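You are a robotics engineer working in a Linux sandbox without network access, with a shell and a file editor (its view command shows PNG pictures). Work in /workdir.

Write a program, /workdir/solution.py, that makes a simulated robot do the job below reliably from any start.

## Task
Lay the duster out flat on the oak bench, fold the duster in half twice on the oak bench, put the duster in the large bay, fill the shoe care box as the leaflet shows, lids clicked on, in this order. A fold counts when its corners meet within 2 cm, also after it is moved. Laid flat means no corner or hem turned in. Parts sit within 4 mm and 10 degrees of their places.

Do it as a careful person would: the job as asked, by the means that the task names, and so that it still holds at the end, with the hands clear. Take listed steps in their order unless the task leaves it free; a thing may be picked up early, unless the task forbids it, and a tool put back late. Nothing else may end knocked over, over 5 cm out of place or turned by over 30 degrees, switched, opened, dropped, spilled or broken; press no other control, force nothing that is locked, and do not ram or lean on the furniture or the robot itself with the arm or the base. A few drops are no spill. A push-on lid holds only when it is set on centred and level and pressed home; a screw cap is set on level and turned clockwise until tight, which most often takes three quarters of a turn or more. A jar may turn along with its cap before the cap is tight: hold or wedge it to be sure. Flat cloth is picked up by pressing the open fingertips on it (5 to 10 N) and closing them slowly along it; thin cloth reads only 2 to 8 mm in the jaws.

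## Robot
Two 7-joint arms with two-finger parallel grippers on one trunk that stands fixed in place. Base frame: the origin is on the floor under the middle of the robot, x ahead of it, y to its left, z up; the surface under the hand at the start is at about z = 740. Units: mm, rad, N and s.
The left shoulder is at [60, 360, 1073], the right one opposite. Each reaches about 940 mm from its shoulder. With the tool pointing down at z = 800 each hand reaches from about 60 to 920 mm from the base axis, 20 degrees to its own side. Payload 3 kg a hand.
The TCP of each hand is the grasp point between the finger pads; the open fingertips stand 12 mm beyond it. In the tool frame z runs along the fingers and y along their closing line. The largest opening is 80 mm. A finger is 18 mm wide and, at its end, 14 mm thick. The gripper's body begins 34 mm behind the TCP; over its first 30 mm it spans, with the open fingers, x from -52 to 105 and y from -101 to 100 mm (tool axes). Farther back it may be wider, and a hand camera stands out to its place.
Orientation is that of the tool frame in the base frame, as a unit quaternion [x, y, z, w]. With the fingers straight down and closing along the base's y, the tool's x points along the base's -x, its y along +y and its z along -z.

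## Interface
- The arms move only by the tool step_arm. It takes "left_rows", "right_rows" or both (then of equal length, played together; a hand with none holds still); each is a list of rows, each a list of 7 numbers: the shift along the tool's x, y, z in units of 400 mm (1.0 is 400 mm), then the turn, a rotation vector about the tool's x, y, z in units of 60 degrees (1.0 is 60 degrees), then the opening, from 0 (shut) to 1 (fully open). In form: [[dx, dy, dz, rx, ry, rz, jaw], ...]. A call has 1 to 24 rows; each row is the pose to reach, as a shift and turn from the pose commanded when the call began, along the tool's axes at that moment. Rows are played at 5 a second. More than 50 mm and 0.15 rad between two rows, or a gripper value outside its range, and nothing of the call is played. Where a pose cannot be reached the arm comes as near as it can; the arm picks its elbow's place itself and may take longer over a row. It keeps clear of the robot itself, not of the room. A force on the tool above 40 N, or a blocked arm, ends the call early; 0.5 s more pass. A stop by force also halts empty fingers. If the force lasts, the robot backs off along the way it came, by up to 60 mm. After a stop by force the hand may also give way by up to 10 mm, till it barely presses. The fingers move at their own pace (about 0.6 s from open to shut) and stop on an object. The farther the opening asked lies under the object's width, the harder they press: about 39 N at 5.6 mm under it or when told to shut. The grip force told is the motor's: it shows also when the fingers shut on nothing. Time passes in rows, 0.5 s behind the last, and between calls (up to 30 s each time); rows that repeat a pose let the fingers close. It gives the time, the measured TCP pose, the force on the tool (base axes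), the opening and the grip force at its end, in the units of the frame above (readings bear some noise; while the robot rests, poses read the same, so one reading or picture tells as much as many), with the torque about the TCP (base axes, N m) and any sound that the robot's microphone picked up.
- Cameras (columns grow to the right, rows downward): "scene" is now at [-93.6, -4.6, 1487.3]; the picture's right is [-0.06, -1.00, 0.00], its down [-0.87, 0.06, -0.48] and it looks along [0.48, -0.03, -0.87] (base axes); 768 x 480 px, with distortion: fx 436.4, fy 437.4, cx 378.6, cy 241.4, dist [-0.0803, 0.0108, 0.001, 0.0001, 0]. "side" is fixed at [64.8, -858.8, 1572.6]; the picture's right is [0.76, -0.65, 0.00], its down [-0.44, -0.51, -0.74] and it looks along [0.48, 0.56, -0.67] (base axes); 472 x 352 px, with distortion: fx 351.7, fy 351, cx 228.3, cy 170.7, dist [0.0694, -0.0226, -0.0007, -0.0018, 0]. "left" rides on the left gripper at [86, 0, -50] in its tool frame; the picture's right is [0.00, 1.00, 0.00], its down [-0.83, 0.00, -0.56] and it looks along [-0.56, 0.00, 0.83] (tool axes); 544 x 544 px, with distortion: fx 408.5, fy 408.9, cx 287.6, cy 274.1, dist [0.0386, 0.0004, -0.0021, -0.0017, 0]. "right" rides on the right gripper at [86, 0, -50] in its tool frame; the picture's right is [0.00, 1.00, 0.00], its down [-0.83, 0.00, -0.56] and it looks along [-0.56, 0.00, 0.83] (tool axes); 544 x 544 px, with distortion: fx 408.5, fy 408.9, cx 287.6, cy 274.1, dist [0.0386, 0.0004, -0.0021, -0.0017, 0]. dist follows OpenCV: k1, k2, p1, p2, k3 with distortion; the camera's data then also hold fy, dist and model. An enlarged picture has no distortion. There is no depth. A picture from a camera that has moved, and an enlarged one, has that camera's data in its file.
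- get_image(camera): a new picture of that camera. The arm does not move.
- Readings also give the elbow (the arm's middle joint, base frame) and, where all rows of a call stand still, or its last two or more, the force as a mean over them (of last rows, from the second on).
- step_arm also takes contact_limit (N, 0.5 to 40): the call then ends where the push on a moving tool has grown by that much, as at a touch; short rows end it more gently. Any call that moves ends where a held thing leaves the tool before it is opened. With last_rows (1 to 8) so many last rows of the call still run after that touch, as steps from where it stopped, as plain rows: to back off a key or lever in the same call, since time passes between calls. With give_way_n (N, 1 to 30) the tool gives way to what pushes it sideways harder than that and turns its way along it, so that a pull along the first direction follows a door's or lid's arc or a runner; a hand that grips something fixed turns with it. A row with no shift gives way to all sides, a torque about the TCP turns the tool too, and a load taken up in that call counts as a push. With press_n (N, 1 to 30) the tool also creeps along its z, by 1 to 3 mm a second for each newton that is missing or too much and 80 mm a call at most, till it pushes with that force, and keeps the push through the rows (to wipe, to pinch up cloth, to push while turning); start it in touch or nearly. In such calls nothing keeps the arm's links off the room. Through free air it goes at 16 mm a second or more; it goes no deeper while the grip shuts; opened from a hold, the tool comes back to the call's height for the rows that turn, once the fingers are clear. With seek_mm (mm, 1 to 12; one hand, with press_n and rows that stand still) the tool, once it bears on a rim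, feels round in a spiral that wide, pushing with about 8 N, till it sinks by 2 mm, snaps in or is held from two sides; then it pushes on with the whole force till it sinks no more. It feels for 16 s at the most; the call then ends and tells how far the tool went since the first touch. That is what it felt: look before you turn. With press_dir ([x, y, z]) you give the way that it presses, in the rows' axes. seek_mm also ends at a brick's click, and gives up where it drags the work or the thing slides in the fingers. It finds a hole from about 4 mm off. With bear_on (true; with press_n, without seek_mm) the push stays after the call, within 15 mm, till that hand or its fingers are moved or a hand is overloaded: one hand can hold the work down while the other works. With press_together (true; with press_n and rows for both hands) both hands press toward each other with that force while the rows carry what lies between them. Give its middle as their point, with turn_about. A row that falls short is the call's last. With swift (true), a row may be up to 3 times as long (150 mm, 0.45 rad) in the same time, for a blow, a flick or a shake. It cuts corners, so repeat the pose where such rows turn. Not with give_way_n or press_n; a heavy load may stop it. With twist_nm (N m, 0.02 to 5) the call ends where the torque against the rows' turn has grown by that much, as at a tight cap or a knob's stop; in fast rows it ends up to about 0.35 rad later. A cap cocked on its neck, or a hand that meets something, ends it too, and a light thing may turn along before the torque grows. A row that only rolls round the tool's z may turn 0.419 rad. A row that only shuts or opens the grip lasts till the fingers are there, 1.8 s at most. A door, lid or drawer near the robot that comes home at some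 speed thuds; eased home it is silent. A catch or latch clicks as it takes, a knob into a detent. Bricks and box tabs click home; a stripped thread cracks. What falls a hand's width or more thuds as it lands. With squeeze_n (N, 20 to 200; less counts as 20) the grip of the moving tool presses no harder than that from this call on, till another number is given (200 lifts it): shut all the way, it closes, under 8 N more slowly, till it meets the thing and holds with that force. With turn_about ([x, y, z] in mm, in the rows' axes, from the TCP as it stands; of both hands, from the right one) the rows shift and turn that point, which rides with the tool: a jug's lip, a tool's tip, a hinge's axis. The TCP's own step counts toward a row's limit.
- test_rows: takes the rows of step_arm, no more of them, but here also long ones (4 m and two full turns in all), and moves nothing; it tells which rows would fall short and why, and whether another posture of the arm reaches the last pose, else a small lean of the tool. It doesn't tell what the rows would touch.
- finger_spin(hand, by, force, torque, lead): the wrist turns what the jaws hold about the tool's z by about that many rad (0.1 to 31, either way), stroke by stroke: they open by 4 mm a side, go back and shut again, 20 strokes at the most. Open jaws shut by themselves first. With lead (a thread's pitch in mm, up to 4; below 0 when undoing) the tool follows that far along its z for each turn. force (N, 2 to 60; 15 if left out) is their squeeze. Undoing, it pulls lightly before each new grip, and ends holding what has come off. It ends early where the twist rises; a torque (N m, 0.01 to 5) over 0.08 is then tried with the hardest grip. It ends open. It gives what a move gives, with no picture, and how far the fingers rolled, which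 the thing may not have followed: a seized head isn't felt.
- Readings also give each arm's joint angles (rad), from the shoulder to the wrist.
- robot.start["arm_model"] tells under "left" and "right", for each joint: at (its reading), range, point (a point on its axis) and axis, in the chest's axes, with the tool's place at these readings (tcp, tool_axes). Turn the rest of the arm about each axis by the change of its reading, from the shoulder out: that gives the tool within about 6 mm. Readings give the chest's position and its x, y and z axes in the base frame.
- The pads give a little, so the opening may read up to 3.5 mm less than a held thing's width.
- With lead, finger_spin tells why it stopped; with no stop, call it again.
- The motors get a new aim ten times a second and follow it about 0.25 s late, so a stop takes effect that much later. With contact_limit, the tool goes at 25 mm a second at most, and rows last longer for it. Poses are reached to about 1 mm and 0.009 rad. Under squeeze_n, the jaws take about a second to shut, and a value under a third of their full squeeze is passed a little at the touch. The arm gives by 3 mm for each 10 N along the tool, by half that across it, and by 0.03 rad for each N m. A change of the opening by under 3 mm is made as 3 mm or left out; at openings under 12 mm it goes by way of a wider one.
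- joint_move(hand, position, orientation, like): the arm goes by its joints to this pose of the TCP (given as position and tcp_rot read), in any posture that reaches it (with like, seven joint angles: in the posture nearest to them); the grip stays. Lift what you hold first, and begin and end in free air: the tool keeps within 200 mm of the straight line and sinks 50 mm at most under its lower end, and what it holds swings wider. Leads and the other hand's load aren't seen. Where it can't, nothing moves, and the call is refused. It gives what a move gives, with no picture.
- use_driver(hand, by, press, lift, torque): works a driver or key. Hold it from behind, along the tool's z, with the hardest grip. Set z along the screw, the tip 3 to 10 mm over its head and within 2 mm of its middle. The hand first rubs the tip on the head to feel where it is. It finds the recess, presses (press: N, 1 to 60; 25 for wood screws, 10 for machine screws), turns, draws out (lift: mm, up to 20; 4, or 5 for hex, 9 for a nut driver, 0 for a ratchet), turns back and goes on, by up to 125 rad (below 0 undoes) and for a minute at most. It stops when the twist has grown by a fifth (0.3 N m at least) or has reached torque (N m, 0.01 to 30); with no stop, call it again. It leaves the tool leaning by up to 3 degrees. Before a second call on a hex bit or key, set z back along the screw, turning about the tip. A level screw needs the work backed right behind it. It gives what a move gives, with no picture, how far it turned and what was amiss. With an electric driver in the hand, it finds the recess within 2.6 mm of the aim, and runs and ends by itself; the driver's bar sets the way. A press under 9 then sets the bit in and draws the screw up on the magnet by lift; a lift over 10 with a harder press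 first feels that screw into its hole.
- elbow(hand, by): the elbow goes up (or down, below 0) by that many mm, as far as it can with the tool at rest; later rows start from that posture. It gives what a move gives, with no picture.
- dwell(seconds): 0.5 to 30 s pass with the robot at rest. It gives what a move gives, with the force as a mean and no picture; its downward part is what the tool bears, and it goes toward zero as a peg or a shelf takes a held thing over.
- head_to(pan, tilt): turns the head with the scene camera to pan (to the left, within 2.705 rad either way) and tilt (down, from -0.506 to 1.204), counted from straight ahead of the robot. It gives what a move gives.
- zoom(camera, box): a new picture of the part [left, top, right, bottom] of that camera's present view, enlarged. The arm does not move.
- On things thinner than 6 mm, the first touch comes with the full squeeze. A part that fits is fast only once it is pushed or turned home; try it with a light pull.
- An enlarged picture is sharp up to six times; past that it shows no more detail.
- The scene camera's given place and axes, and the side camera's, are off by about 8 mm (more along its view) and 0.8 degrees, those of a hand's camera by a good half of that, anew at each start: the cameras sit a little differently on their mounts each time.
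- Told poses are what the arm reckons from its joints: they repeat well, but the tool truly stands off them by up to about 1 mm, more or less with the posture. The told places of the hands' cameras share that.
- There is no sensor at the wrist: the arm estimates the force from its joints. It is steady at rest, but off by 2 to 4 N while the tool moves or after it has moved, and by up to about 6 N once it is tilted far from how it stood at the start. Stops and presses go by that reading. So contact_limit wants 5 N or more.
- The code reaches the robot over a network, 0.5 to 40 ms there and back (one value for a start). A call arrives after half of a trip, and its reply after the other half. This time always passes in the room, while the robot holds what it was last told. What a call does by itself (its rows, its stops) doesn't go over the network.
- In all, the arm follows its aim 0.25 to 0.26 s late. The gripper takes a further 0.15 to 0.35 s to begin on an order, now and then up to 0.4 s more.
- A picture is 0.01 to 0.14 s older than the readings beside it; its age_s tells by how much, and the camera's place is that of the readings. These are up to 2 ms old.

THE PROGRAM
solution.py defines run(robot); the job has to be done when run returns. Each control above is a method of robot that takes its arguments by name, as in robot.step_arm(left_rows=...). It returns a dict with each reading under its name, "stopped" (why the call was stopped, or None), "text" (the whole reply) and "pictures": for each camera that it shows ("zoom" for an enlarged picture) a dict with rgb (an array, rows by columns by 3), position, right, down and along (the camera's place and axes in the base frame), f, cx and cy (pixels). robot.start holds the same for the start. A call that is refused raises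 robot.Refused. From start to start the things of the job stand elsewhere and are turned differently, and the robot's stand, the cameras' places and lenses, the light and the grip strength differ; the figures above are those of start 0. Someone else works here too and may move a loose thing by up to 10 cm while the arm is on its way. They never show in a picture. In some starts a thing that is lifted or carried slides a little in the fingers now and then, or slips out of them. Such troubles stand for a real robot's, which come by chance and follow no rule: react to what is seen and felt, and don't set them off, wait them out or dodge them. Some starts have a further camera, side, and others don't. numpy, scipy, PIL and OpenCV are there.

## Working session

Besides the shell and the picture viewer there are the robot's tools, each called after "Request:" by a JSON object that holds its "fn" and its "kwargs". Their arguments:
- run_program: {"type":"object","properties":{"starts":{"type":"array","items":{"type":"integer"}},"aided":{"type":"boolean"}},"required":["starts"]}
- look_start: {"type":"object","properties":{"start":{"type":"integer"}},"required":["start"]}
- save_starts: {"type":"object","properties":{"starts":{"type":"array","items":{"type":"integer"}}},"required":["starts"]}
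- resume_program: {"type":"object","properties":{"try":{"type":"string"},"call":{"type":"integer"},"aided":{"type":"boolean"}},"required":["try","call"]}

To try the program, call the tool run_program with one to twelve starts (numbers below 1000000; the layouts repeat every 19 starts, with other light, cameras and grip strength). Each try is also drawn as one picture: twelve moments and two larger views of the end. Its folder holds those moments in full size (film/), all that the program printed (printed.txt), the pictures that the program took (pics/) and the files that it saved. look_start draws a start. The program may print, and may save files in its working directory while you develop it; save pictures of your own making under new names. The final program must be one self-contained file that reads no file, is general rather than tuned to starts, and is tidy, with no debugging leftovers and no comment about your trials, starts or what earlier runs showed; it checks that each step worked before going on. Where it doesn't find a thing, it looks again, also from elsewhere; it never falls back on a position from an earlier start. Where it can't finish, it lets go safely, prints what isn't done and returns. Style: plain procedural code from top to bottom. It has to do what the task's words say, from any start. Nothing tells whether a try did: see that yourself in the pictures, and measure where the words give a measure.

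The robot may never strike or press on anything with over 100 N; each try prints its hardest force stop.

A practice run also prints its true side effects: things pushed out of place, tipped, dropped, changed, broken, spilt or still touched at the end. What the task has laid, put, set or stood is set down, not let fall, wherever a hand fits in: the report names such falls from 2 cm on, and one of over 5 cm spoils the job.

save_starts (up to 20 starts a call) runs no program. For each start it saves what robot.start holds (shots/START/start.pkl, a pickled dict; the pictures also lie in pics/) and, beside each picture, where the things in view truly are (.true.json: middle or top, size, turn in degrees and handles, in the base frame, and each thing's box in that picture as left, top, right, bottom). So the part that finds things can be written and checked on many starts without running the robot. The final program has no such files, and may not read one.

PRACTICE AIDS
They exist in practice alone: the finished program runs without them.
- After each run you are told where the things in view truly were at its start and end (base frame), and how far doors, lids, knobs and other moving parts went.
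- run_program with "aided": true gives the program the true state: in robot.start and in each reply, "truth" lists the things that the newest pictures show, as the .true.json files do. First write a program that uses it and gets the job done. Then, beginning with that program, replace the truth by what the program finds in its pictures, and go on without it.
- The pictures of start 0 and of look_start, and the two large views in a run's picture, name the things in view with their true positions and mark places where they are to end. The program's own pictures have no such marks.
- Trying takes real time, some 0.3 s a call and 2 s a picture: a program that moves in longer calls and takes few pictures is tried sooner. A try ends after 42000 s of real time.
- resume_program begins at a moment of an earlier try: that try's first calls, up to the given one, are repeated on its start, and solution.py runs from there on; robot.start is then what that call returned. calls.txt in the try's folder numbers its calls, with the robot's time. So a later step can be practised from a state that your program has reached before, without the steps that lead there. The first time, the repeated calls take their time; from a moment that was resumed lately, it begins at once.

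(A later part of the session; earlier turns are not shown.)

```bash
cd /workdir && ls && ls src dev | head -100 && wc -l src/*.py
```

```text
__pycache__
dev
pics
runs
shots
solution.py
src
start0
tmp
dev:
base.py
build.sh
cl.py
cl2.py
e1.py
e10.py
e2.py
e3.py
e4.py
e5.py
e6.py
e7.py
e8.py
e9.py
hook.py
lg.sh
lib.py
mock.py
mont.py
off.py
pics.py
q.py
queue.json
see.py
stages.py
sum.py
x1.py
x10.py
x11.py
x12.py
x13.py
x14.py
x2.py
x3.py
x4.py
x5.py
x6.py
x7.py
x8.py
x9.py
xc.py
xs.py
xt.py
xu.py
y1.py

src:
a_core.py
b_see.py
c_find.py
d_outline.py
d_work.py
e_parts.py
  197 src/a_core.py
  143 src/b_see.py
  250 src/c_find.py
  123 src/d_outline.py
  319 src/d_work.py
  130 src/e_parts.py
 1162 total
```

```bash
cd /workdir && cat src/a_core.py src/b_see.py
```

```text
"""Folds the duster, lays it in the shoe care box and fills the box as its leaflet shows.

Lengths are in mm in the robot's base frame, angles in degrees. A thing's pose is (x, y, z, yaw).
A hand's heading is the way it faces: its camera is behind, and its fingers close across that way.
"""
from types import SimpleNamespace

import cv2
import numpy as np
from scipy import ndimage
from scipy.optimize import least_squares
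from scipy.spatial.transform import Rotation as Rot

BENCH = 740.0
HANDS = ('left', 'right')
SIDE = {'left': 1, 'right': -1}
SHOULDER = {'left': np.array([60.0, 360.0, 1073.0]), 'right': np.array([60.0, -360.0, 1073.0])}
DOWN = Rot.from_quat([0, 1, 0, 0])
UP = np.array([0.0, 0.0, 1.0])
COLOURS = ('black', 'brown', 'cream')

now = SimpleNamespace()  # the robot, its last readings and what has been found so far


class Stuck(Exception):
    """A step that could not be done."""


# ---------------------------------------------------------------- geometry

def unit(degrees):
    return np.array([np.cos(np.radians(degrees)), np.sin(np.radians(degrees)), 0.0])


def bearing(v):
    return float(np.degrees(np.arctan2(v[1], v[0])))


def wrap(degrees, centre=0.0, span=360.0):
    return (degrees - centre + span / 2) % span - span / 2 + centre


def at(p, z):
    return np.array([p[0], p[1], z], float)


def apart(p, q):
    """Distance as seen from above."""
    return float(np.hypot(p[0] - q[0], p[1] - q[1]))


def facing(heading, pitch=0.0):
    """Tool pointing down; a positive pitch swings the fingers forward."""
    return Rot.from_euler('ZY', [heading, -pitch], degrees=True) * DOWN


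def placed(points, poses, shift=1):
    """Points of a thing's own frame in the base frame, for one pose or many."""
    poses = np.asarray(poses, float)[..., None, :]
    c, s = np.cos(np.radians(poses[..., 3])), np.sin(np.radians(poses[..., 3]))
    x, y, z = np.atleast_2d(np.asarray(points, float)).T
    return np.stack([c * x - s * y, s * x + c * y, z + 0 * c], -1) + shift * poses[..., :3]


def grid(pose, reach, steps):
    axes = [c + np.arange(-round(r / s), round(r / s) + 1) * s for c, r, s in zip(pose, reach, steps)]
    return np.stack(np.meshgrid(*axes, indexing='ij'), -1)


# ---------------------------------------------------------------- moving

def position(hand):
    return np.array(now.reading[hand + '_position'], float)


def rotation(hand):
    return Rot.from_quat(now.reading[hand + '_tcp_rot'])


def opening(hand):
    return now.reading[hand + '_opening']


def force(hand):
    return np.array(now.reading[hand + '_contact_force'], float)


def split(hand, turn):
    """A tool's rotation as its lean and its heading, the heading counted within the wrist's range."""
    turn = turn * DOWN.inv()
    x, y, z, w = turn.as_quat()
    heading = np.radians(wrap(np.degrees(2 * np.arctan2(z, w)), -50 * SIDE[hand]))
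    return np.r_[(turn * Rot.from_rotvec(-heading * UP)).as_rotvec()[:2], heading]


def joined(v):
    return Rot.from_rotvec([v[0], v[1], 0]) * Rot.from_rotvec(v[2] * UP) * DOWN


def play(paths, **options):
    """Plays each hand's list of (position, rotation, opening); tells whether all of it was played."""
    for i in range(0, len(next(iter(paths.values()))), 24):
        rows = {}
        for hand, path in paths.items():
            back = now.turn[hand].inv()
            rows[hand + '_rows'] = [
                [*(back.apply(p - position(hand)) / 400).tolist(),
                 *((back * turn).as_rotvec() / np.radians(60)).tolist(), float(np.clip(jaw / 80, 0, 1))]
                for p, turn, jaw in path[i:i + 24]]
        now.reading = now.robot.step_arm(**rows, **options)
        whole = not now.reading['stopped'] and 'out of reach' not in now.reading['text']
        for hand, path in paths.items():
            p, turn, now.jaw[hand] = path[i:i + 24][-1]
            astray = (rotation(hand).inv() * turn).magnitude() > (0.06 if 'press_n' in options else 0.02)
            now.turn[hand] = turn if whole and not astray else rotation(hand)
            if (astray or np.linalg.norm(position(hand) - p) > 3) and not options: note('  miss', hand, position(hand) - p, (rotation(hand).inv() * turn).magnitude())
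        if not whole:
            return False
    return True


def go(ways, step=45.0, **options):
    """Takes hands together through waypoints (position, rotation, opening); None keeps what was before."""
    paths = {hand: [] for hand in ways}
    last = {hand: (position(hand), now.turn[hand], now.jaw[hand]) for hand in ways}
    for stage in zip(*ways.values()):
        goal = {hand: tuple(old if new is None else new for old, new in zip(last[hand], point))
                for hand, point in zip(ways, stage)}
        begin, end = ({hand: np.r_[pose[hand][0], split(hand, pose[hand][1])] for hand in ways} for pose in (last, goal))
        rows = 1 + int(max(max(np.linalg.norm(d[:3]) / step, np.linalg.norm(d[3:]) / 0.14)
                           for d in (end[hand] - begin[hand] for hand in ways)))
        for hand in ways:
            paths[hand] += [(v[:3], joined(v[3:]), goal[hand][2]) for v in np.linspace(begin[hand], end[hand], rows + 1)[1:]]
        last = goal
    return play(paths, **options)


def together(*stages):
    """Stages, each with a waypoint for every hand, as the hands' ways."""
    return {hand: [stage[hand] for stage in stages] for hand in stages[0]}


def move(hand, p=None, turn=None, jaw=None, **options):
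    return go({hand: [(p, turn, jaw)]}, **options)


def stay(hands, rows, jaw=None, **options):
    """Keeps hands where they are for some rows."""
    return play({hand: [(position(hand), now.turn[hand], now.jaw[hand] if jaw is None else jaw)] * rows
                 for hand in hands}, **options)


def rise(hands, by, jaw=None):
    return go({hand: [(position(hand) + by * UP, None, jaw)] for hand in hands})


def untwist(hand, p=None, turn=None):
    """Takes an arm to a pose, or leaves its hand where it is, in the posture with the elbow on top."""
    p, turn = position(hand) if p is None else p, now.turn[hand] if turn is None else turn
    like = [0, 0, 0, 2.2, 0, 1, float(split(hand, turn)[2])]
    try:
        now.reading = now.robot.joint_move(hand=hand, position=np.asarray(p, float).tolist(),
                                           orientation=turn.as_quat().tolist(), like=like)
    except now.robot.Refused as refusal:
        note('refused', refusal)
        return False
    now.turn[hand] = turn if (rotation(hand).inv() * turn).magnitude() < 0.02 else rotation(hand)
    note('untwisted', hand, now.reading[hand + '_joint angles'])
    return True


def travel(ways, step=45.0):
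    """A move through free air that has to arrive; an arm that falls short goes on alone."""
    if go(ways, step):
        return
    if now.reading['stopped'] and max(np.linalg.norm(force(hand)) for hand in ways) > 15:
        raise Stuck('a hand ran into something')
    for hand, way in ways.items():
        p, turn, jaw = (next((point[i] for point in way[::-1] if point[i] is not None), None) for i in range(3))
        if not move(hand, p, turn, jaw) and not (untwist(hand) and move(hand, p, turn, jaw)):
            raise Stuck('the %s hand does not get where it should' % hand)


def leaned(hand, p, turn):
    """The rotation, tipped as far as the arm needs it very near the robot or very far from its shoulder."""
    way = at(np.subtract(p, SHOULDER[hand]), 0)
    out = np.arcsin(np.clip((np.linalg.norm(way) - 765) / 210, 0, 0.5))
    return Rot.from_rotvec(np.cross(way, UP) / np.linalg.norm(way) * out) * turn


def park(*hands):
    """Lifts hands and draws them aside, out of the head camera's view of the bench."""
    travel({hand: [(at(position(hand), max(position(hand)[2], BENCH + 150)), None, None),
                   ([520, 380 * SIDE[hand], BENCH + 340], facing(0), None)] for hand in hands})
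    for hand in hands:
        if abs(now.reading[hand + '_joint angles'][2]) > 0.6:
            untwist(hand)


# ---------------------------------------------------------------- pictures and edge models

def aligned(pic, mount):
    """A picture with its camera's place corrected by a shift and a turn along the camera's own axes."""
    axes = np.array([pic['right'], pic['down'], pic['along']], float).T
    return dict(pic, at=pic['position'] + axes @ mount[:3], axes=axes @ Rot.from_rotvec(mount[3:]).as_matrix())


def picture(camera):
    return aligned(now.robot.get_image(camera=camera)['pictures'][camera], now.mount[camera])


def close_up(centre, radius):
    """The head camera's enlarged view of a round patch of the bench."""
    height, width = now.view['rgb'].shape[:2]
    uv = project(now.view, np.vstack([ring(radius, BENCH + z, *centre[:2])[:, :3] for z in (0, 60)]))
    size = np.array([width, height])
    half = size * min(0.5, (np.ptp(uv, axis=0) / size).max() / 2)
    middle = np.clip((uv.min(0) + uv.max(0)) / 2, half, size - half)
    reply = now.robot.zoom(camera='scene', box=np.r_[middle - half, middle + half].tolist())
    return aligned(reply['pictures']['zoom'], now.mount['scene'])


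def views(centre, radius):
    """Pictures of a patch of the bench: from the head, again with the free hands aside, then from one of them."""
    yield close_up(centre, radius)
    free = [hand for hand in HANDS if now.jaw[hand] > 0]
    park(*free)
    yield close_up(centre, 1.4 * radius)
    hand = min(free, key=lambda hand: apart(SHOULDER[hand], centre))
    travel({hand: [(at(centre, BENCH + 330), facing(0, -25), None)]})
    yield picture(hand)


def project(pic, points):
    c = (np.asarray(points) - pic['at']) @ pic['axes']
    depth = np.maximum(c[..., 2], 1.0)
    x, y = np.clip(c[..., 0] / depth, -1.5, 1.5), np.clip(c[..., 1] / depth, -1.5, 1.5)
    if 'dist' in pic:
        k1, k2, p1, p2, k3 = pic['dist']
        r2 = x * x + y * y
        k = 1 + r2 * (k1 + r2 * (k2 + r2 * k3))
        x, y = x * k + 2 * p1 * x * y + p2 * (r2 + 2 * x * x), y * k + p1 * (r2 + 2 * y * y) + 2 * p2 * x * y
    return np.stack([pic['f'] * x + pic['cx'], pic.get('fy', pic['f']) * y + pic['cy']], -1)


def sample(image, uv):
    uv = np.asarray(uv, np.float32)
    flat = uv.reshape(-1, 2)
    values = cv2.remap(image, np.pad(flat, ((0, -len(flat) % 1024), (0, 0))).reshape(-1, 1024, 2), None,
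                       cv2.INTER_LINEAR)
    return values.reshape(-1, *image.shape[2:])[:len(flat)].reshape(uv.shape[:-1] + image.shape[2:])


def tones(rgb):
    """Brightness, redness and yellowness on a log scale."""
    red, green, blue = np.moveaxis(np.log(rgb.astype(np.float32) + 8), -1, 0)
    return np.stack([green, red - green, green - blue], -1)


def tones_at(pic, points):
    """The tones at points in the room, counted from those of the oak in the same picture."""
    if 'oak' not in pic:
        t = tones(pic['rgb'][::3, ::3]).reshape(-1, 3)
        oak = ((t > [4.2, 0.02, 0.08]) & (t < [5.5, 0.36, 0.42])).all(1)
        pic['oak'] = np.median(t[oak] if oak.any() else t, axis=0)
    return tones(sample(pic['rgb'], project(pic, points))) - pic['oak']


def plane(x0, x1, y0, y1, z, step):
    """Points of a level plane, in rows of equal x."""
    return np.stack(np.meshgrid(np.arange(x0, x1, step), np.arange(y0, y1, step), [z], indexing='ij'), -1)[:, :, 0]


def in_view(pic, points, margin=0):
    uv = project(pic, points)
    return ((uv >= margin) & (uv < np.array(pic['rgb'].shape[1::-1]) - 1 - margin)).all(-1)


def pixels_per_mm(pic, p):
    return pic['f'] / np.linalg.norm(np.asarray(p)[:3] - pic['at'])


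def edge_field(pic, blur):
    """Squared colour gradients of a picture: their mean over all directions, and how they vary with it."""
    blur = round(blur, 1)
    if blur not in pic:
        image = cv2.GaussianBlur(np.log(pic['rgb'].astype(np.float32) + 25), (0, 0), blur)
        gx, gy = (cv2.Sobel(image, -1, i, 1 - i, ksize=1) * blur for i in (1, 0))
        pic[blur] = np.dstack([v.mean(2) / 2 for v in (gx * gx + gy * gy, gx * gx - gy * gy, 2 * gx * gy)])
    return pic[blur]


def ring(radius, z, x=0.0, y=0.0, n=32):
    """A model's round edge: rows of a point and the edge's direction there."""
    a = np.arange(n) * 2 * np.pi / n
    return np.stack([x + radius * np.cos(a), y + radius * np.sin(a), z + 0 * a, -np.sin(a), np.cos(a), 0 * a], 1)


def stroke(p, q, n):
    """A model's straight edge."""
    p, way = np.array(p, float), np.subtract(q, p)
    return np.array([[*(p + way * (i + 0.5) / n), *(way / np.linalg.norm(way))] for i in range(n)])


def frame(x0, x1, y0, y1, z, n):
    corners = [(x0, y0, z), (x1, y0, z), (x1, y1, z), (x0, y1, z)]
    return np.vstack([stroke(corners[i - 1], corners[i], n) for i in range(4)])


def edge_strength(pic, model, poses, blur):
    """The picture's gradient across and along the model's edges, at each point and for each pose."""
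    points = placed(model[:, :3], poses)
    uv = project(pic, points)
    tu, tv = np.moveaxis(project(pic, points + placed(model[:, 3:], poses, 0)) - uv, -1, 0)
    mean, straight, slanted = np.moveaxis(sample(edge_field(pic, blur), uv), -1, 0)
    along = (straight * (tu * tu - tv * tv) + 2 * slanted * tu * tv) / (tu * tu + tv * tv + 1e-9)
    return np.sqrt(np.maximum(mean - along, 0)), np.sqrt(np.maximum(mean + along, 0))


def agreement(pic, model, poses, blur):
    """For each pose, about the share of the model's edges that the picture shows."""
    flat = np.reshape(poses, (-1, 4))
    scores = []
    for some in np.array_split(flat, len(flat) * len(model) // 100000 + 1):
        across, along = edge_strength(pic, model, some, blur)
        scores.append(((across - along) / (across + along + 0.03)).mean(-1))
    return np.concatenate(scores).reshape(np.shape(poses)[:-1])


def fit(pic, model, pose, reach):
    """The model's best pose within reach of a guess, and its agreement."""
    k = pixels_per_mm(pic, pose)
    steps = np.array([1, 1, 1.5, 57 / np.hypot(model[:, 0], model[:, 1]).max()]) * max(1.0, 1 / k)
    poses = grid(pose, reach, steps).reshape(-1, 4)
    pose = poses[agreement(pic, model, poses, max(1.0, 0.6 * k)).argmax()]
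    for _ in range(4):
        poses = grid(pose, steps * np.sign(reach), steps / 2).reshape(-1, 4)
        pose = poses[np.sqrt(edge_strength(pic, model, poses, max(1.0, 0.3 * k))[0]).mean(-1).argmax()]
        steps = steps / 2
    return pose, float(agreement(pic, model, pose, max(1.0, 0.4 * k)))
```

```bash
cd /workdir && cat src/c_find.py src/d_outline.py
```

```text
# ---------------------------------------------------------------- the things

# The box in its own frame: x runs from the large bay to the trough, z counts from the bench.
WELLS = np.array([[72, y, 16] for y in (66, 0, -66)], float)
HOLES = np.array([[134, y, 36] for y in (83, -83)], float)
TROUGH = np.array([134, 0, 8], float)
BAY = np.array([-62, 0, 8], float)
BOX_FLOOR, TRAY_FLOOR = 8, 5
BOX_RIM = frame(-160, 160, -105, 105, 36, 40)
WELL = ring(26.6, 0)
HOLE = np.vstack([ring(16.8, 0), ring(7.4, 0)])
BOX = np.vstack([WELL + [*p, 0, 0, 0] for p in WELLS] + [HOLE + [*p, 0, 0, 0] for p in HOLES])

# A part's pose is that of the middle of its top. 'width' lies between the fingers, and their tips reach
# 'depth' down from the top.
PARTS = {
    'tin': SimpleNamespace(height=21, width=51, depth=10, edges=np.vstack([ring(23.3, 0), ring(25.1, 0)])),
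    'lid': SimpleNamespace(height=10, width=55, depth=8,
                           edges=np.vstack([ring(18.3, 0), ring(21, 0), ring(27.3, 0)])),
    'brush': SimpleNamespace(height=37, width=38, depth=13, edges=np.vstack(
        [stroke((-53, y, -3), (53, y, -3), 20) for y in (-18.5, 18.5)]
        + [stroke((x, -13, -3), (x, 13, -3), 12) for x in (-59, 59)])),
    'dauber': SimpleNamespace(height=90, width=26, depth=22, edges=np.vstack(
        [ring(13.2, 0)] + [stroke((0, y, -2), (0, y, -10), 4) for y in (-13.3, 13.3)]
        + [stroke((0, y, -21), (0, y, -28), 4) for y in (-13.1, 13.1)]
        + [stroke((0, y, -44), (0, y, -60), 8) for y in (-6.8, 6.8)])),
}


def brush_likeness(pic, poses):
    """How much the picture shows a wooden back over black bristles at each pose."""
    back = tones_at(pic, placed(plane(-48, 49, -8, 9, 0, 16).reshape(-1, 3), poses))
    sides = frame(-50, 50, -13, 13, -29, 5)
    points = placed(sides[:, :3], poses)
    shown = np.maximum((placed(np.cross(sides[:, 3:], UP), poses, 0) * (pic['at'] - points)).sum(-1), 0) ** 2
    black = (shown * (tones_at(pic, points)[..., 0] < -1.2)).sum(-1) / (shown.sum(-1) + 1e-6)
    return black * ((back[..., 0] > -0.9) & (back[..., 1] > -0.08)).mean(-1)


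def spot(pic, kind, centre, reach, floor):
    """Likely poses of a kind of part that stands on a floor near a place, best first, with their agreement."""
    part, k = PARTS[kind], pixels_per_mm(pic, centre)
    step = 3.0 if kind == 'brush' else 2.0
    poses = grid([*centre[:2], BENCH + floor + part.height, 0], [reach, reach, 0, 90 * (kind == 'brush')],
                 [step, step, 1, 6])[:, :, 0]
    if kind == 'dauber':
        poses[..., 3] = np.degrees(np.arctan2(poses[..., 1] - pic['at'][1], poses[..., 0] - pic['at'][0]))
    scores = agreement(pic, part.edges[::2], poses, max(1.0, 0.45 * step * k))
    if kind == 'brush':
        scores *= brush_likeness(pic, poses)
    best = np.argwhere(scores == ndimage.maximum_filter(scores, (5, 5, 5)))
    fits = [fit(pic, part.edges, poses[tuple(i)], (2, 2, 0, 4 * (kind == 'brush')))
            for i in sorted(best, key=lambda i: -scores[tuple(i)])[:12] if scores[tuple(i)] >= 0.6 * scores.max()]
    found = []
    for pose, score in sorted(fits, key=lambda f: -f[1]):
        if all(apart(pose, other) > 0.8 * part.width for other, _ in found):
            found.append((pose, score))
    return found


def spot_box(pic, centre, reach):
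    """The box's pose, from its three wells and two holes, and its agreement."""
    blur = max(1.0, pixels_per_mm(pic, centre))
    places = grid([*centre[:2], BENCH, 0], [reach, reach, 0, 0], [2, 2, 1, 1])[:, :, 0, 0]
    maps = [agreement(pic, model, places + [0, 0, marks[0, 2], 0], blur).astype(np.float32)
            for model, marks in ((WELL, WELLS), (HOLE[::2], HOLES))]
    best = (-np.inf, None)
    for yaw in range(-180, 180, 2):
        total = 0
        for scores, marks in zip(maps, (WELLS, HOLES)):
            for dx, dy, _ in placed(marks - WELLS[1], [0, 0, 0, yaw]) / 2:
                total = total + cv2.warpAffine(scores, np.float32([[1, 0, -dy], [0, 1, -dx]]), scores.shape[::-1])
        if total.max() > best[0]:
            best = (total.max(), np.r_[places.reshape(-1, 4)[total.argmax(), :3] - WELLS[1, 0] * unit(yaw), yaw])
    return fit(pic, BOX, best[1], (5, 5, 0, 2))


def shade(pic, pose, radius):
    """The tones of a round patch of a thing's top."""
    return np.median(tones_at(pic, placed(np.vstack([ring(radius, 0), ring(radius / 2, 0)])[:, :3], pose)), axis=0)


def colour_names(shades):
    """Names for two or three things of one kind, of which one is black, one cream and the third brown."""
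    order = list(range(len(shades)))
    names = {order.pop(int(np.argmax([s[1] for s in shades]))): 'brown'} if len(shades) == 3 else {}
    names.update(zip(sorted(order, key=lambda i: shades[i][0]), ('black', 'cream')))
    return [names[i] for i in range(len(shades))]


def largest_patch(mask):
    labels, count = ndimage.label(mask)
    return labels == 1 + np.bincount(labels.ravel(), minlength=count + 2)[1:].argmax()


def find_tray():
    """Points along the rim of the green tray."""
    points = plane(300, 950, -50, 750, BENCH + 10, 2)
    bright, red, yellow = np.moveaxis(ndimage.median_filter(tones_at(now.view, points), (3, 3, 1)), -1, 0)
    green = largest_patch(ndimage.binary_opening((red < -0.15) & (yellow - red > 0.08) & (bright > -1.2)))
    if green.sum() < 4000:
        raise Stuck('the tray is not in sight')
    (x, y), (a, b), yaw = cv2.minAreaRect(points[green][:, :2].astype(np.float32))
    note('tray', x, y, a, b, yaw)
    return placed(frame(2 - a / 2, a / 2 - 2, 2 - b / 2, b / 2 - 2, 12, 50)[:, :3], [x, y, BENCH, yaw])


def find_edge():
    """How far ahead the bench begins."""
    points = plane(120, 540, -220, 160, BENCH, 2)
    bright, red, yellow = np.moveaxis(tones_at(now.view, points), -1, 0)
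    oak = ((bright > -0.45) & (red > -0.1) & (yellow > -0.2)).mean(1)
    rise = np.convolve(oak, np.r_[np.ones(12), -np.ones(12)] / 12, 'valid')
    if rise.max() < 0.4:
        raise Stuck("the bench's edge is not in sight")
    return points[rise.argmax() + 12, 0, 0]


def find_leaflet():
    """The two ends of the white leaflet's foot, the right one first."""
    points = plane(now.edge + 280, now.edge + 700, -560, 460, BENCH, 2)
    bright, red, yellow = np.moveaxis(ndimage.median_filter(tones_at(now.view, points), (3, 3, 1)), -1, 0)
    white = (bright > -0.7) & (red + yellow < -0.2) & (yellow - red < 0.04)
    white = largest_patch(ndimage.binary_opening(ndimage.binary_closing(white, iterations=2), iterations=3))
    columns = np.flatnonzero(white.sum(0) > 10)
    if len(columns) < 100:
        raise Stuck('the leaflet is not in sight')
    foot = points[white.argmax(0)[columns], columns]
    p, way = line_through(foot)
    along = ((foot - p) @ way)[np.abs(np.cross(foot - p, way)[:, 2]) < 6]
    return np.array([p + way * along.min(), p + way * along.max()])


def solve_mount(pics, marks, seen, loose):
    """The camera's mount, and the marks' places (trusted to 'loose' mm), that best explain where they were seen."""
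    def misses(x):
        moved = marks + x[6:].reshape(-1, 3)
        cameras = [aligned(pic, x[:6]) for pic in pics]
        errors = [(project(cameras[i], moved[j]) - uv) / pixels_per_mm(cameras[i], moved[j]) for i, j, uv in seen]
        return np.r_[np.ravel(errors) / 0.2, x[:3] / 8, x[3:6] / 0.015, (moved - marks).ravel() / np.tile([loose, loose, 0.3], len(marks))]

    scale = np.r_[1, 1, 1, 0.003, 0.003, 0.003, np.ones(marks.size)]
    result = least_squares(misses, np.zeros(6 + marks.size), loss='soft_l1', x_scale=scale)
    note('mount', result.x[:3], np.degrees(result.x[3:6]) * 10, len(seen), 'err', 20 * np.abs(result.fun[:2 * len(seen)]).mean())
    return result.x[:6], marks + result.x[6:].reshape(-1, 3)


def sightings(pics, marks, models, reach):
    """(picture, mark, pixel) for each round mark that a picture shows near where it is expected."""
    seen = []
    for i, pic in enumerate(pics):
        for j, (mark, model) in enumerate(zip(marks, models)):
            if in_view(pic, model[:, :3] + mark).mean() > 0.8:
                pose, score = fit(pic, model, np.r_[mark, 0], (reach, reach, 0, 0))
                if score > 0.5:
                    seen.append((i, j, project(pic, pose[:3])))
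    return seen


def calibrate(hand, pics, marks, models):
    """Sets a hand camera's mount from its views of round marks, and gives the marks' true places."""
    shifts = grid([0, 0, 0, 0], [50, 50, 0, 0], [2, 2, 1, 1]).reshape(-1, 4)
    whole = np.vstack([model[::2] + [*mark, 0, 0, 0] for mark, model in zip(marks, models)])
    marks = marks + shifts[agreement(pics[0], whole, shifts, 2.0).argmax(), :3]
    for reach in (16, 2):
        seen = sightings([aligned(pic, now.mount[hand]) for pic in pics], marks, models, reach)
        if len({i for i, _, _ in seen}) < 3 or len(seen) < 10:
            raise Stuck('the %s camera does not show enough to be calibrated' % hand)
        now.mount[hand], marks = solve_mount(pics, marks, seen, 10)
    return marks


def find_parts(pic, kind, count, centre):
    found = spot(pic, kind, centre, 190, TRAY_FLOOR)
    note('spot', kind, [int(100 * s) for _, s in found[:count + 1]])
    if len(found) < count or found[count - 1][1] < 0.35:
        raise Stuck('not every %s is in sight' % kind)
    return [pose for pose, _ in found[:count]]


def look_at_bench():
    """Notes anew where the things stand that someone may have moved."""
    now.view = picture('scene')
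    now.tray, now.leaflet = find_tray(), find_leaflet()
    pic = close_up(now.box, 260)
    box, score = fit(pic, BOX, now.box, (4, 4, 0, 2))
    note('bench', now.tray.mean(0), now.leaflet, box - now.box, score)
    if score < 0.45:
        now.box, score = spot_box(pic, now.box, 220)
        note('box moved', now.box, score)
    elif apart(box, now.box) > 3:
        now.box = box


def survey():
    """Calibrates the three cameras on the tins, the lids and the box, and notes where everything stands."""
    park(*HANDS)
    now.reading = now.robot.head_to(pan=0.0, tilt=0.9)
    now.view = picture('scene')
    centre = find_tray().mean(0)
    views = [close_up(centre, 200), close_up([600, -370], 300)]
    rounds = find_parts(views[0], 'tin', 3, centre) + find_parts(views[0], 'lid', 3, centre)
    box, score = spot_box(views[1], [650, -370, BENCH], 260)
    note('box', box, score)
    if score < 0.35:
        raise Stuck('the box is not in sight')
    marks = {'left': np.array(rounds)[:, :3], 'right': placed(np.vstack([WELLS, HOLES]), box)}
    models = {'left': [PARTS['tin'].edges] * 3 + [PARTS['lid'].edges] * 3, 'right': [WELL] * 3 + [HOLE] * 2}
    rough = np.vstack([marks[hand] for hand in HANDS])

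    # Turning each hand about its own upright axis, at two heights, shows where that axis lies in its pictures.
    pics = {hand: [] for hand in HANDS}
    for height, heading in ((270, 0), (270, -75), (145, -75), (145, 0), (145, 75), (270, 75)):
        over = {'left': marks['left'].mean(0), 'right': marks['right'][1]}
        travel({hand: [(at(over[hand], BENCH + height), facing(heading), 80)] for hand in HANDS})
        for hand in HANDS:
            pics[hand].append(picture(hand))
    for hand in HANDS:
        marks[hand] = calibrate(hand, pics[hand], marks[hand], models[hand])
    park(*HANDS)
    seen = [(int(j >= 6), j, project(views[int(j >= 6)], mark)) for j, mark in enumerate(rough)]
    seen[6:] = [(1, 6 + j, uv) for _, j, uv in sightings(views[1:], rough[6:], models['right'], 2)]
    now.mount['scene'], _ = solve_mount(views, np.vstack([marks[hand] for hand in HANDS]), seen, 0.7)

    now.view = picture('scene')
    now.edge = find_edge()
    now.tray, now.leaflet = find_tray(), find_leaflet()
    now.duster = np.array([now.edge + 200, now.leaflet[:, 1].mean(), BENCH])
    shades = {hand: [] for hand in HANDS}
    for hand in HANDS:
        for j, mark in enumerate(marks[hand]):
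            looks = [aligned(pic, now.mount[hand]) for pic in pics[hand][:2] + pics[hand][-1:]]
            shades[hand].append(min((shade(pic, np.r_[mark, 0], 14) for pic in looks if in_view(pic, mark, 30)),
                                    key=lambda s: s[0]))
    yaw = bearing(marks['right'][3] - marks['right'][4]) - 90
    now.box = np.r_[at(marks['right'].mean(0) - placed(np.vstack([WELLS, HOLES]), [0, 0, 0, yaw]).mean(0), BENCH), yaw]
    now.wells = dict(zip(colour_names(shades['right'][:3]), WELLS))
    now.holes = dict(zip(colour_names(shades['right'][3:]), HOLES))
    now.parts = {}
    for kind, some in (('tin', slice(0, 3)), ('lid', slice(3, 6))):
        for colour, mark in zip(colour_names(shades['left'][some]), marks['left'][some]):
            now.parts[kind, colour] = np.r_[mark, 0]
    view = close_up(now.tray.mean(0), 200)
    now.parts['brush', 'brown'] = find_parts(view, 'brush', 1, now.tray.mean(0))[0]
    daubers = find_parts(view, 'dauber', 2, now.tray.mean(0))
    for colour, pose in zip(colour_names([shade(view, pose, 9) for pose in daubers]), daubers):
        now.parts['dauber', colour] = pose
    note('found', now.box, list(now.wells), list(now.holes), {k: v.round(1).tolist() for k, v in now.parts.items()})


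# ---------------------------------------------------------------- seeing the duster

DUSTER = 292.0  # the length of its hems


def orange(pic, points):
    """Above zero where a point has the duster's colour: pinker than oak in its sheen, deeper in its folds."""
    bright, red, yellow = np.moveaxis(tones_at(pic, points), -1, 0)
    sheen = red - 0.2 * yellow + 0.25 * bright - 0.045
    deep = (red + 0.4 * yellow + 0.38 * np.maximum(bright, -1.0) - 0.25) / 3
    return np.where(in_view(pic, points), np.clip(np.maximum(sheen, deep), -0.06, 0.06), -0.06)


def outline(pic, centre, reach, z=2.0):
    """The duster's outline as it shows on a level plane: a point for each mm, anticlockwise; else None."""
    points = plane(centre[0] - reach, centre[0] + reach, centre[1] - reach, centre[1] + reach, BENCH + z, 1)
    disc = cv2.getStructuringElement(cv2.MORPH_ELLIPSE, (7, 7))
    mask = (ndimage.gaussian_filter(orange(pic, points), 0.8) > 0).astype(np.uint8)
    mask = ndimage.binary_fill_holes(cv2.morphologyEx(mask, cv2.MORPH_CLOSE, disc)).astype(np.uint8)
    core = largest_patch(cv2.morphologyEx(mask, cv2.MORPH_OPEN, disc, iterations=3)).astype(np.uint8)
    if core.sum() < 2500:
        return None
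    mask &= cv2.dilate(core, disc, iterations=5)
    rim = max(cv2.findContours(mask, cv2.RETR_EXTERNAL, cv2.CHAIN_APPROX_NONE)[0], key=len)[:, 0]
    rim = ndimage.gaussian_filter1d(points[rim[:, 1], rim[:, 0]], 1.0, axis=0, mode='wrap')
    along = np.r_[0, np.cumsum(np.linalg.norm(np.diff(rim, axis=0), axis=1))]
    return np.stack([np.interp(np.arange(along[-1]), along, v) for v in rim.T], 1)


def line_through(points):
    """A point and the direction of the straight line that most of the points follow, in their order."""
    dx, dy, x, y = cv2.fitLine(points[:, :2].astype(np.float32), cv2.DIST_L1, 0, 0.01, 0.001)[:, 0]
    way = np.array([dx, dy, 0.0])
    return np.array([x, y, points[0, 2]], float), way * np.sign(way @ (points[-1] - points[0]))


def crossing(a, b):
    (p, u), (q, v) = a, b
    return p + u * np.cross(q - p, v)[2] / np.cross(u, v)[2]


def hem(rim, p, way, begin, end, within=20):
    """The line that an outline follows near a stretch of the line from p along a bearing; else None."""
    along, across = (rim - p) @ unit(way), (rim - p) @ unit(way + 90)
    aligned_with = np.abs((np.roll(rim, -3, 0) - np.roll(rim, 3, 0)) @ unit(way)) > 4.5
    near = np.flatnonzero((along > begin) & (along < end) & (np.abs(across) < within) & aligned_with)
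    return line_through(rim[near[np.argsort(along[near])]]) if len(near) > 0.45 * (end - begin) else None


def corner_seen(hand, p, ways, begin=15, end=90):
    """Where two hems cross in a hand's picture that should leave p along these bearings; else None."""
    pic = picture(hand)
    note_keep(hand[0], pic)
    rim = outline(pic, p, 130)
    if rim is None:
        return None
    rim = rim[in_view(pic, rim, 6)]
    for stretch in ((15, 90, 26), (begin, end, 10)):
        lines = [hem(rim, p, way, *stretch) for way in ways]
        if any(line is None or abs(wrap(bearing(line[1]) - way)) > 20 for line, way in zip(lines, ways)):
            return None
        p = crossing(*lines)
    note_corner(hand, p)
    return p


def tips(rim):
    """An outline's points that may be corners, with the bearings of their hems and how far from square they are."""
    ahead, behind = np.roll(rim, -14, 0) - rim, rim - np.roll(rim, 14, 0)
    bend = np.degrees(np.arctan2(np.cross(behind, ahead)[:, 2], (behind * ahead).sum(1)))
    found = []
    for i in np.flatnonzero((bend > 50) & (bend == ndimage.maximum_filter1d(bend, 25, mode='wrap'))):
        sides = [np.take(rim, i + way * np.arange(4, 26), 0, mode='wrap') for way in (1, -1)]
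        lines = [line_through(side) for side in sides]
        angle = wrap(bearing(lines[1][1]) - bearing(lines[0][1]), 180)
        if 35 < angle < 135 and apart(crossing(*lines), rim[i]) < 7:
            crooked = sum(np.abs(np.cross(side - p, way)[:, 2]).mean() for side, (p, way) in zip(sides, lines))
            found.append(SimpleNamespace(
                at=crossing(*lines), hems=[bearing(way) for _, way in lines], inward=bearing(lines[0][1]) + angle / 2,
                flaw=abs(angle - 90) / 15 + 2 * crooked + apart(crossing(*lines), rim[i]) / 2))
    return found


def sheet(rim, yaw=0.0):
    """An outline as four straight sides, anticlockwise from the near right corner for one who faces along yaw.

    Gives the corners, the sides' lengths and how far the outline strays from them; None if it has no such sides.
    """
    middle, size, turn = cv2.minAreaRect(rim[:, :2].astype(np.float32))
    yaw = wrap(turn, yaw, 90)
    size = np.array(size[::-1] if round((yaw - turn) / 90) % 2 else size)
    rough = placed(np.c_[size / 2 * [[-1, -1], [1, -1], [1, 1], [-1, 1]], np.zeros(4)], [*middle, rim[0, 2], yaw])
    lines = [hem(rim, rough[i], yaw + 90 * i, 0.12 * size[i % 2], 0.88 * size[i % 2]) for i in range(4)]
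    if any(line is None for line in lines):
        return None
    corners = np.array([crossing(lines[i - 1], lines[i]) for i in range(4)])
    inside = np.min([np.cross(way, rim - p)[:, 2] for p, way in lines], axis=0)
    return SimpleNamespace(
        corners=corners, middle=corners.mean(0), stray=float(np.abs(inside).max()),
        sides=np.array([apart(corners[i], corners[i - 3]) for i in range(4)]),
        yaw=yaw + np.mean([wrap(bearing(way) - yaw - 90 * i) for i, (_, way) in enumerate(lines)]))


def look_at_duster(z=2.0):
    """A picture and the duster's outline in it, looked for where it was last and then all round."""
    for pic, reach in zip(views(now.duster, 240), (240, 330, 330)):
        rim = outline(pic, now.duster, reach, z)
        note_keep('s', pic)
        if rim is not None and np.abs(rim - now.duster)[:, :2].max() < reach - 4:
            now.duster = (rim.min(0) + rim.max(0)) / 2
            return pic, rim
    raise Stuck('the duster is not in sight')


def folded_as(length, width, z, yaw=0.0):
    """The duster's four sides if it lies as a rectangle of about this size; else None."""
    shape = sheet(look_at_duster(z)[1], yaw)
    note_sheet(shape)
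    if shape is not None and np.abs(shape.sides - [length, width] * 2).max() < 11 + 2 * z and shape.stray < 10 + 1.5 * z:
        return shape
    return None
```

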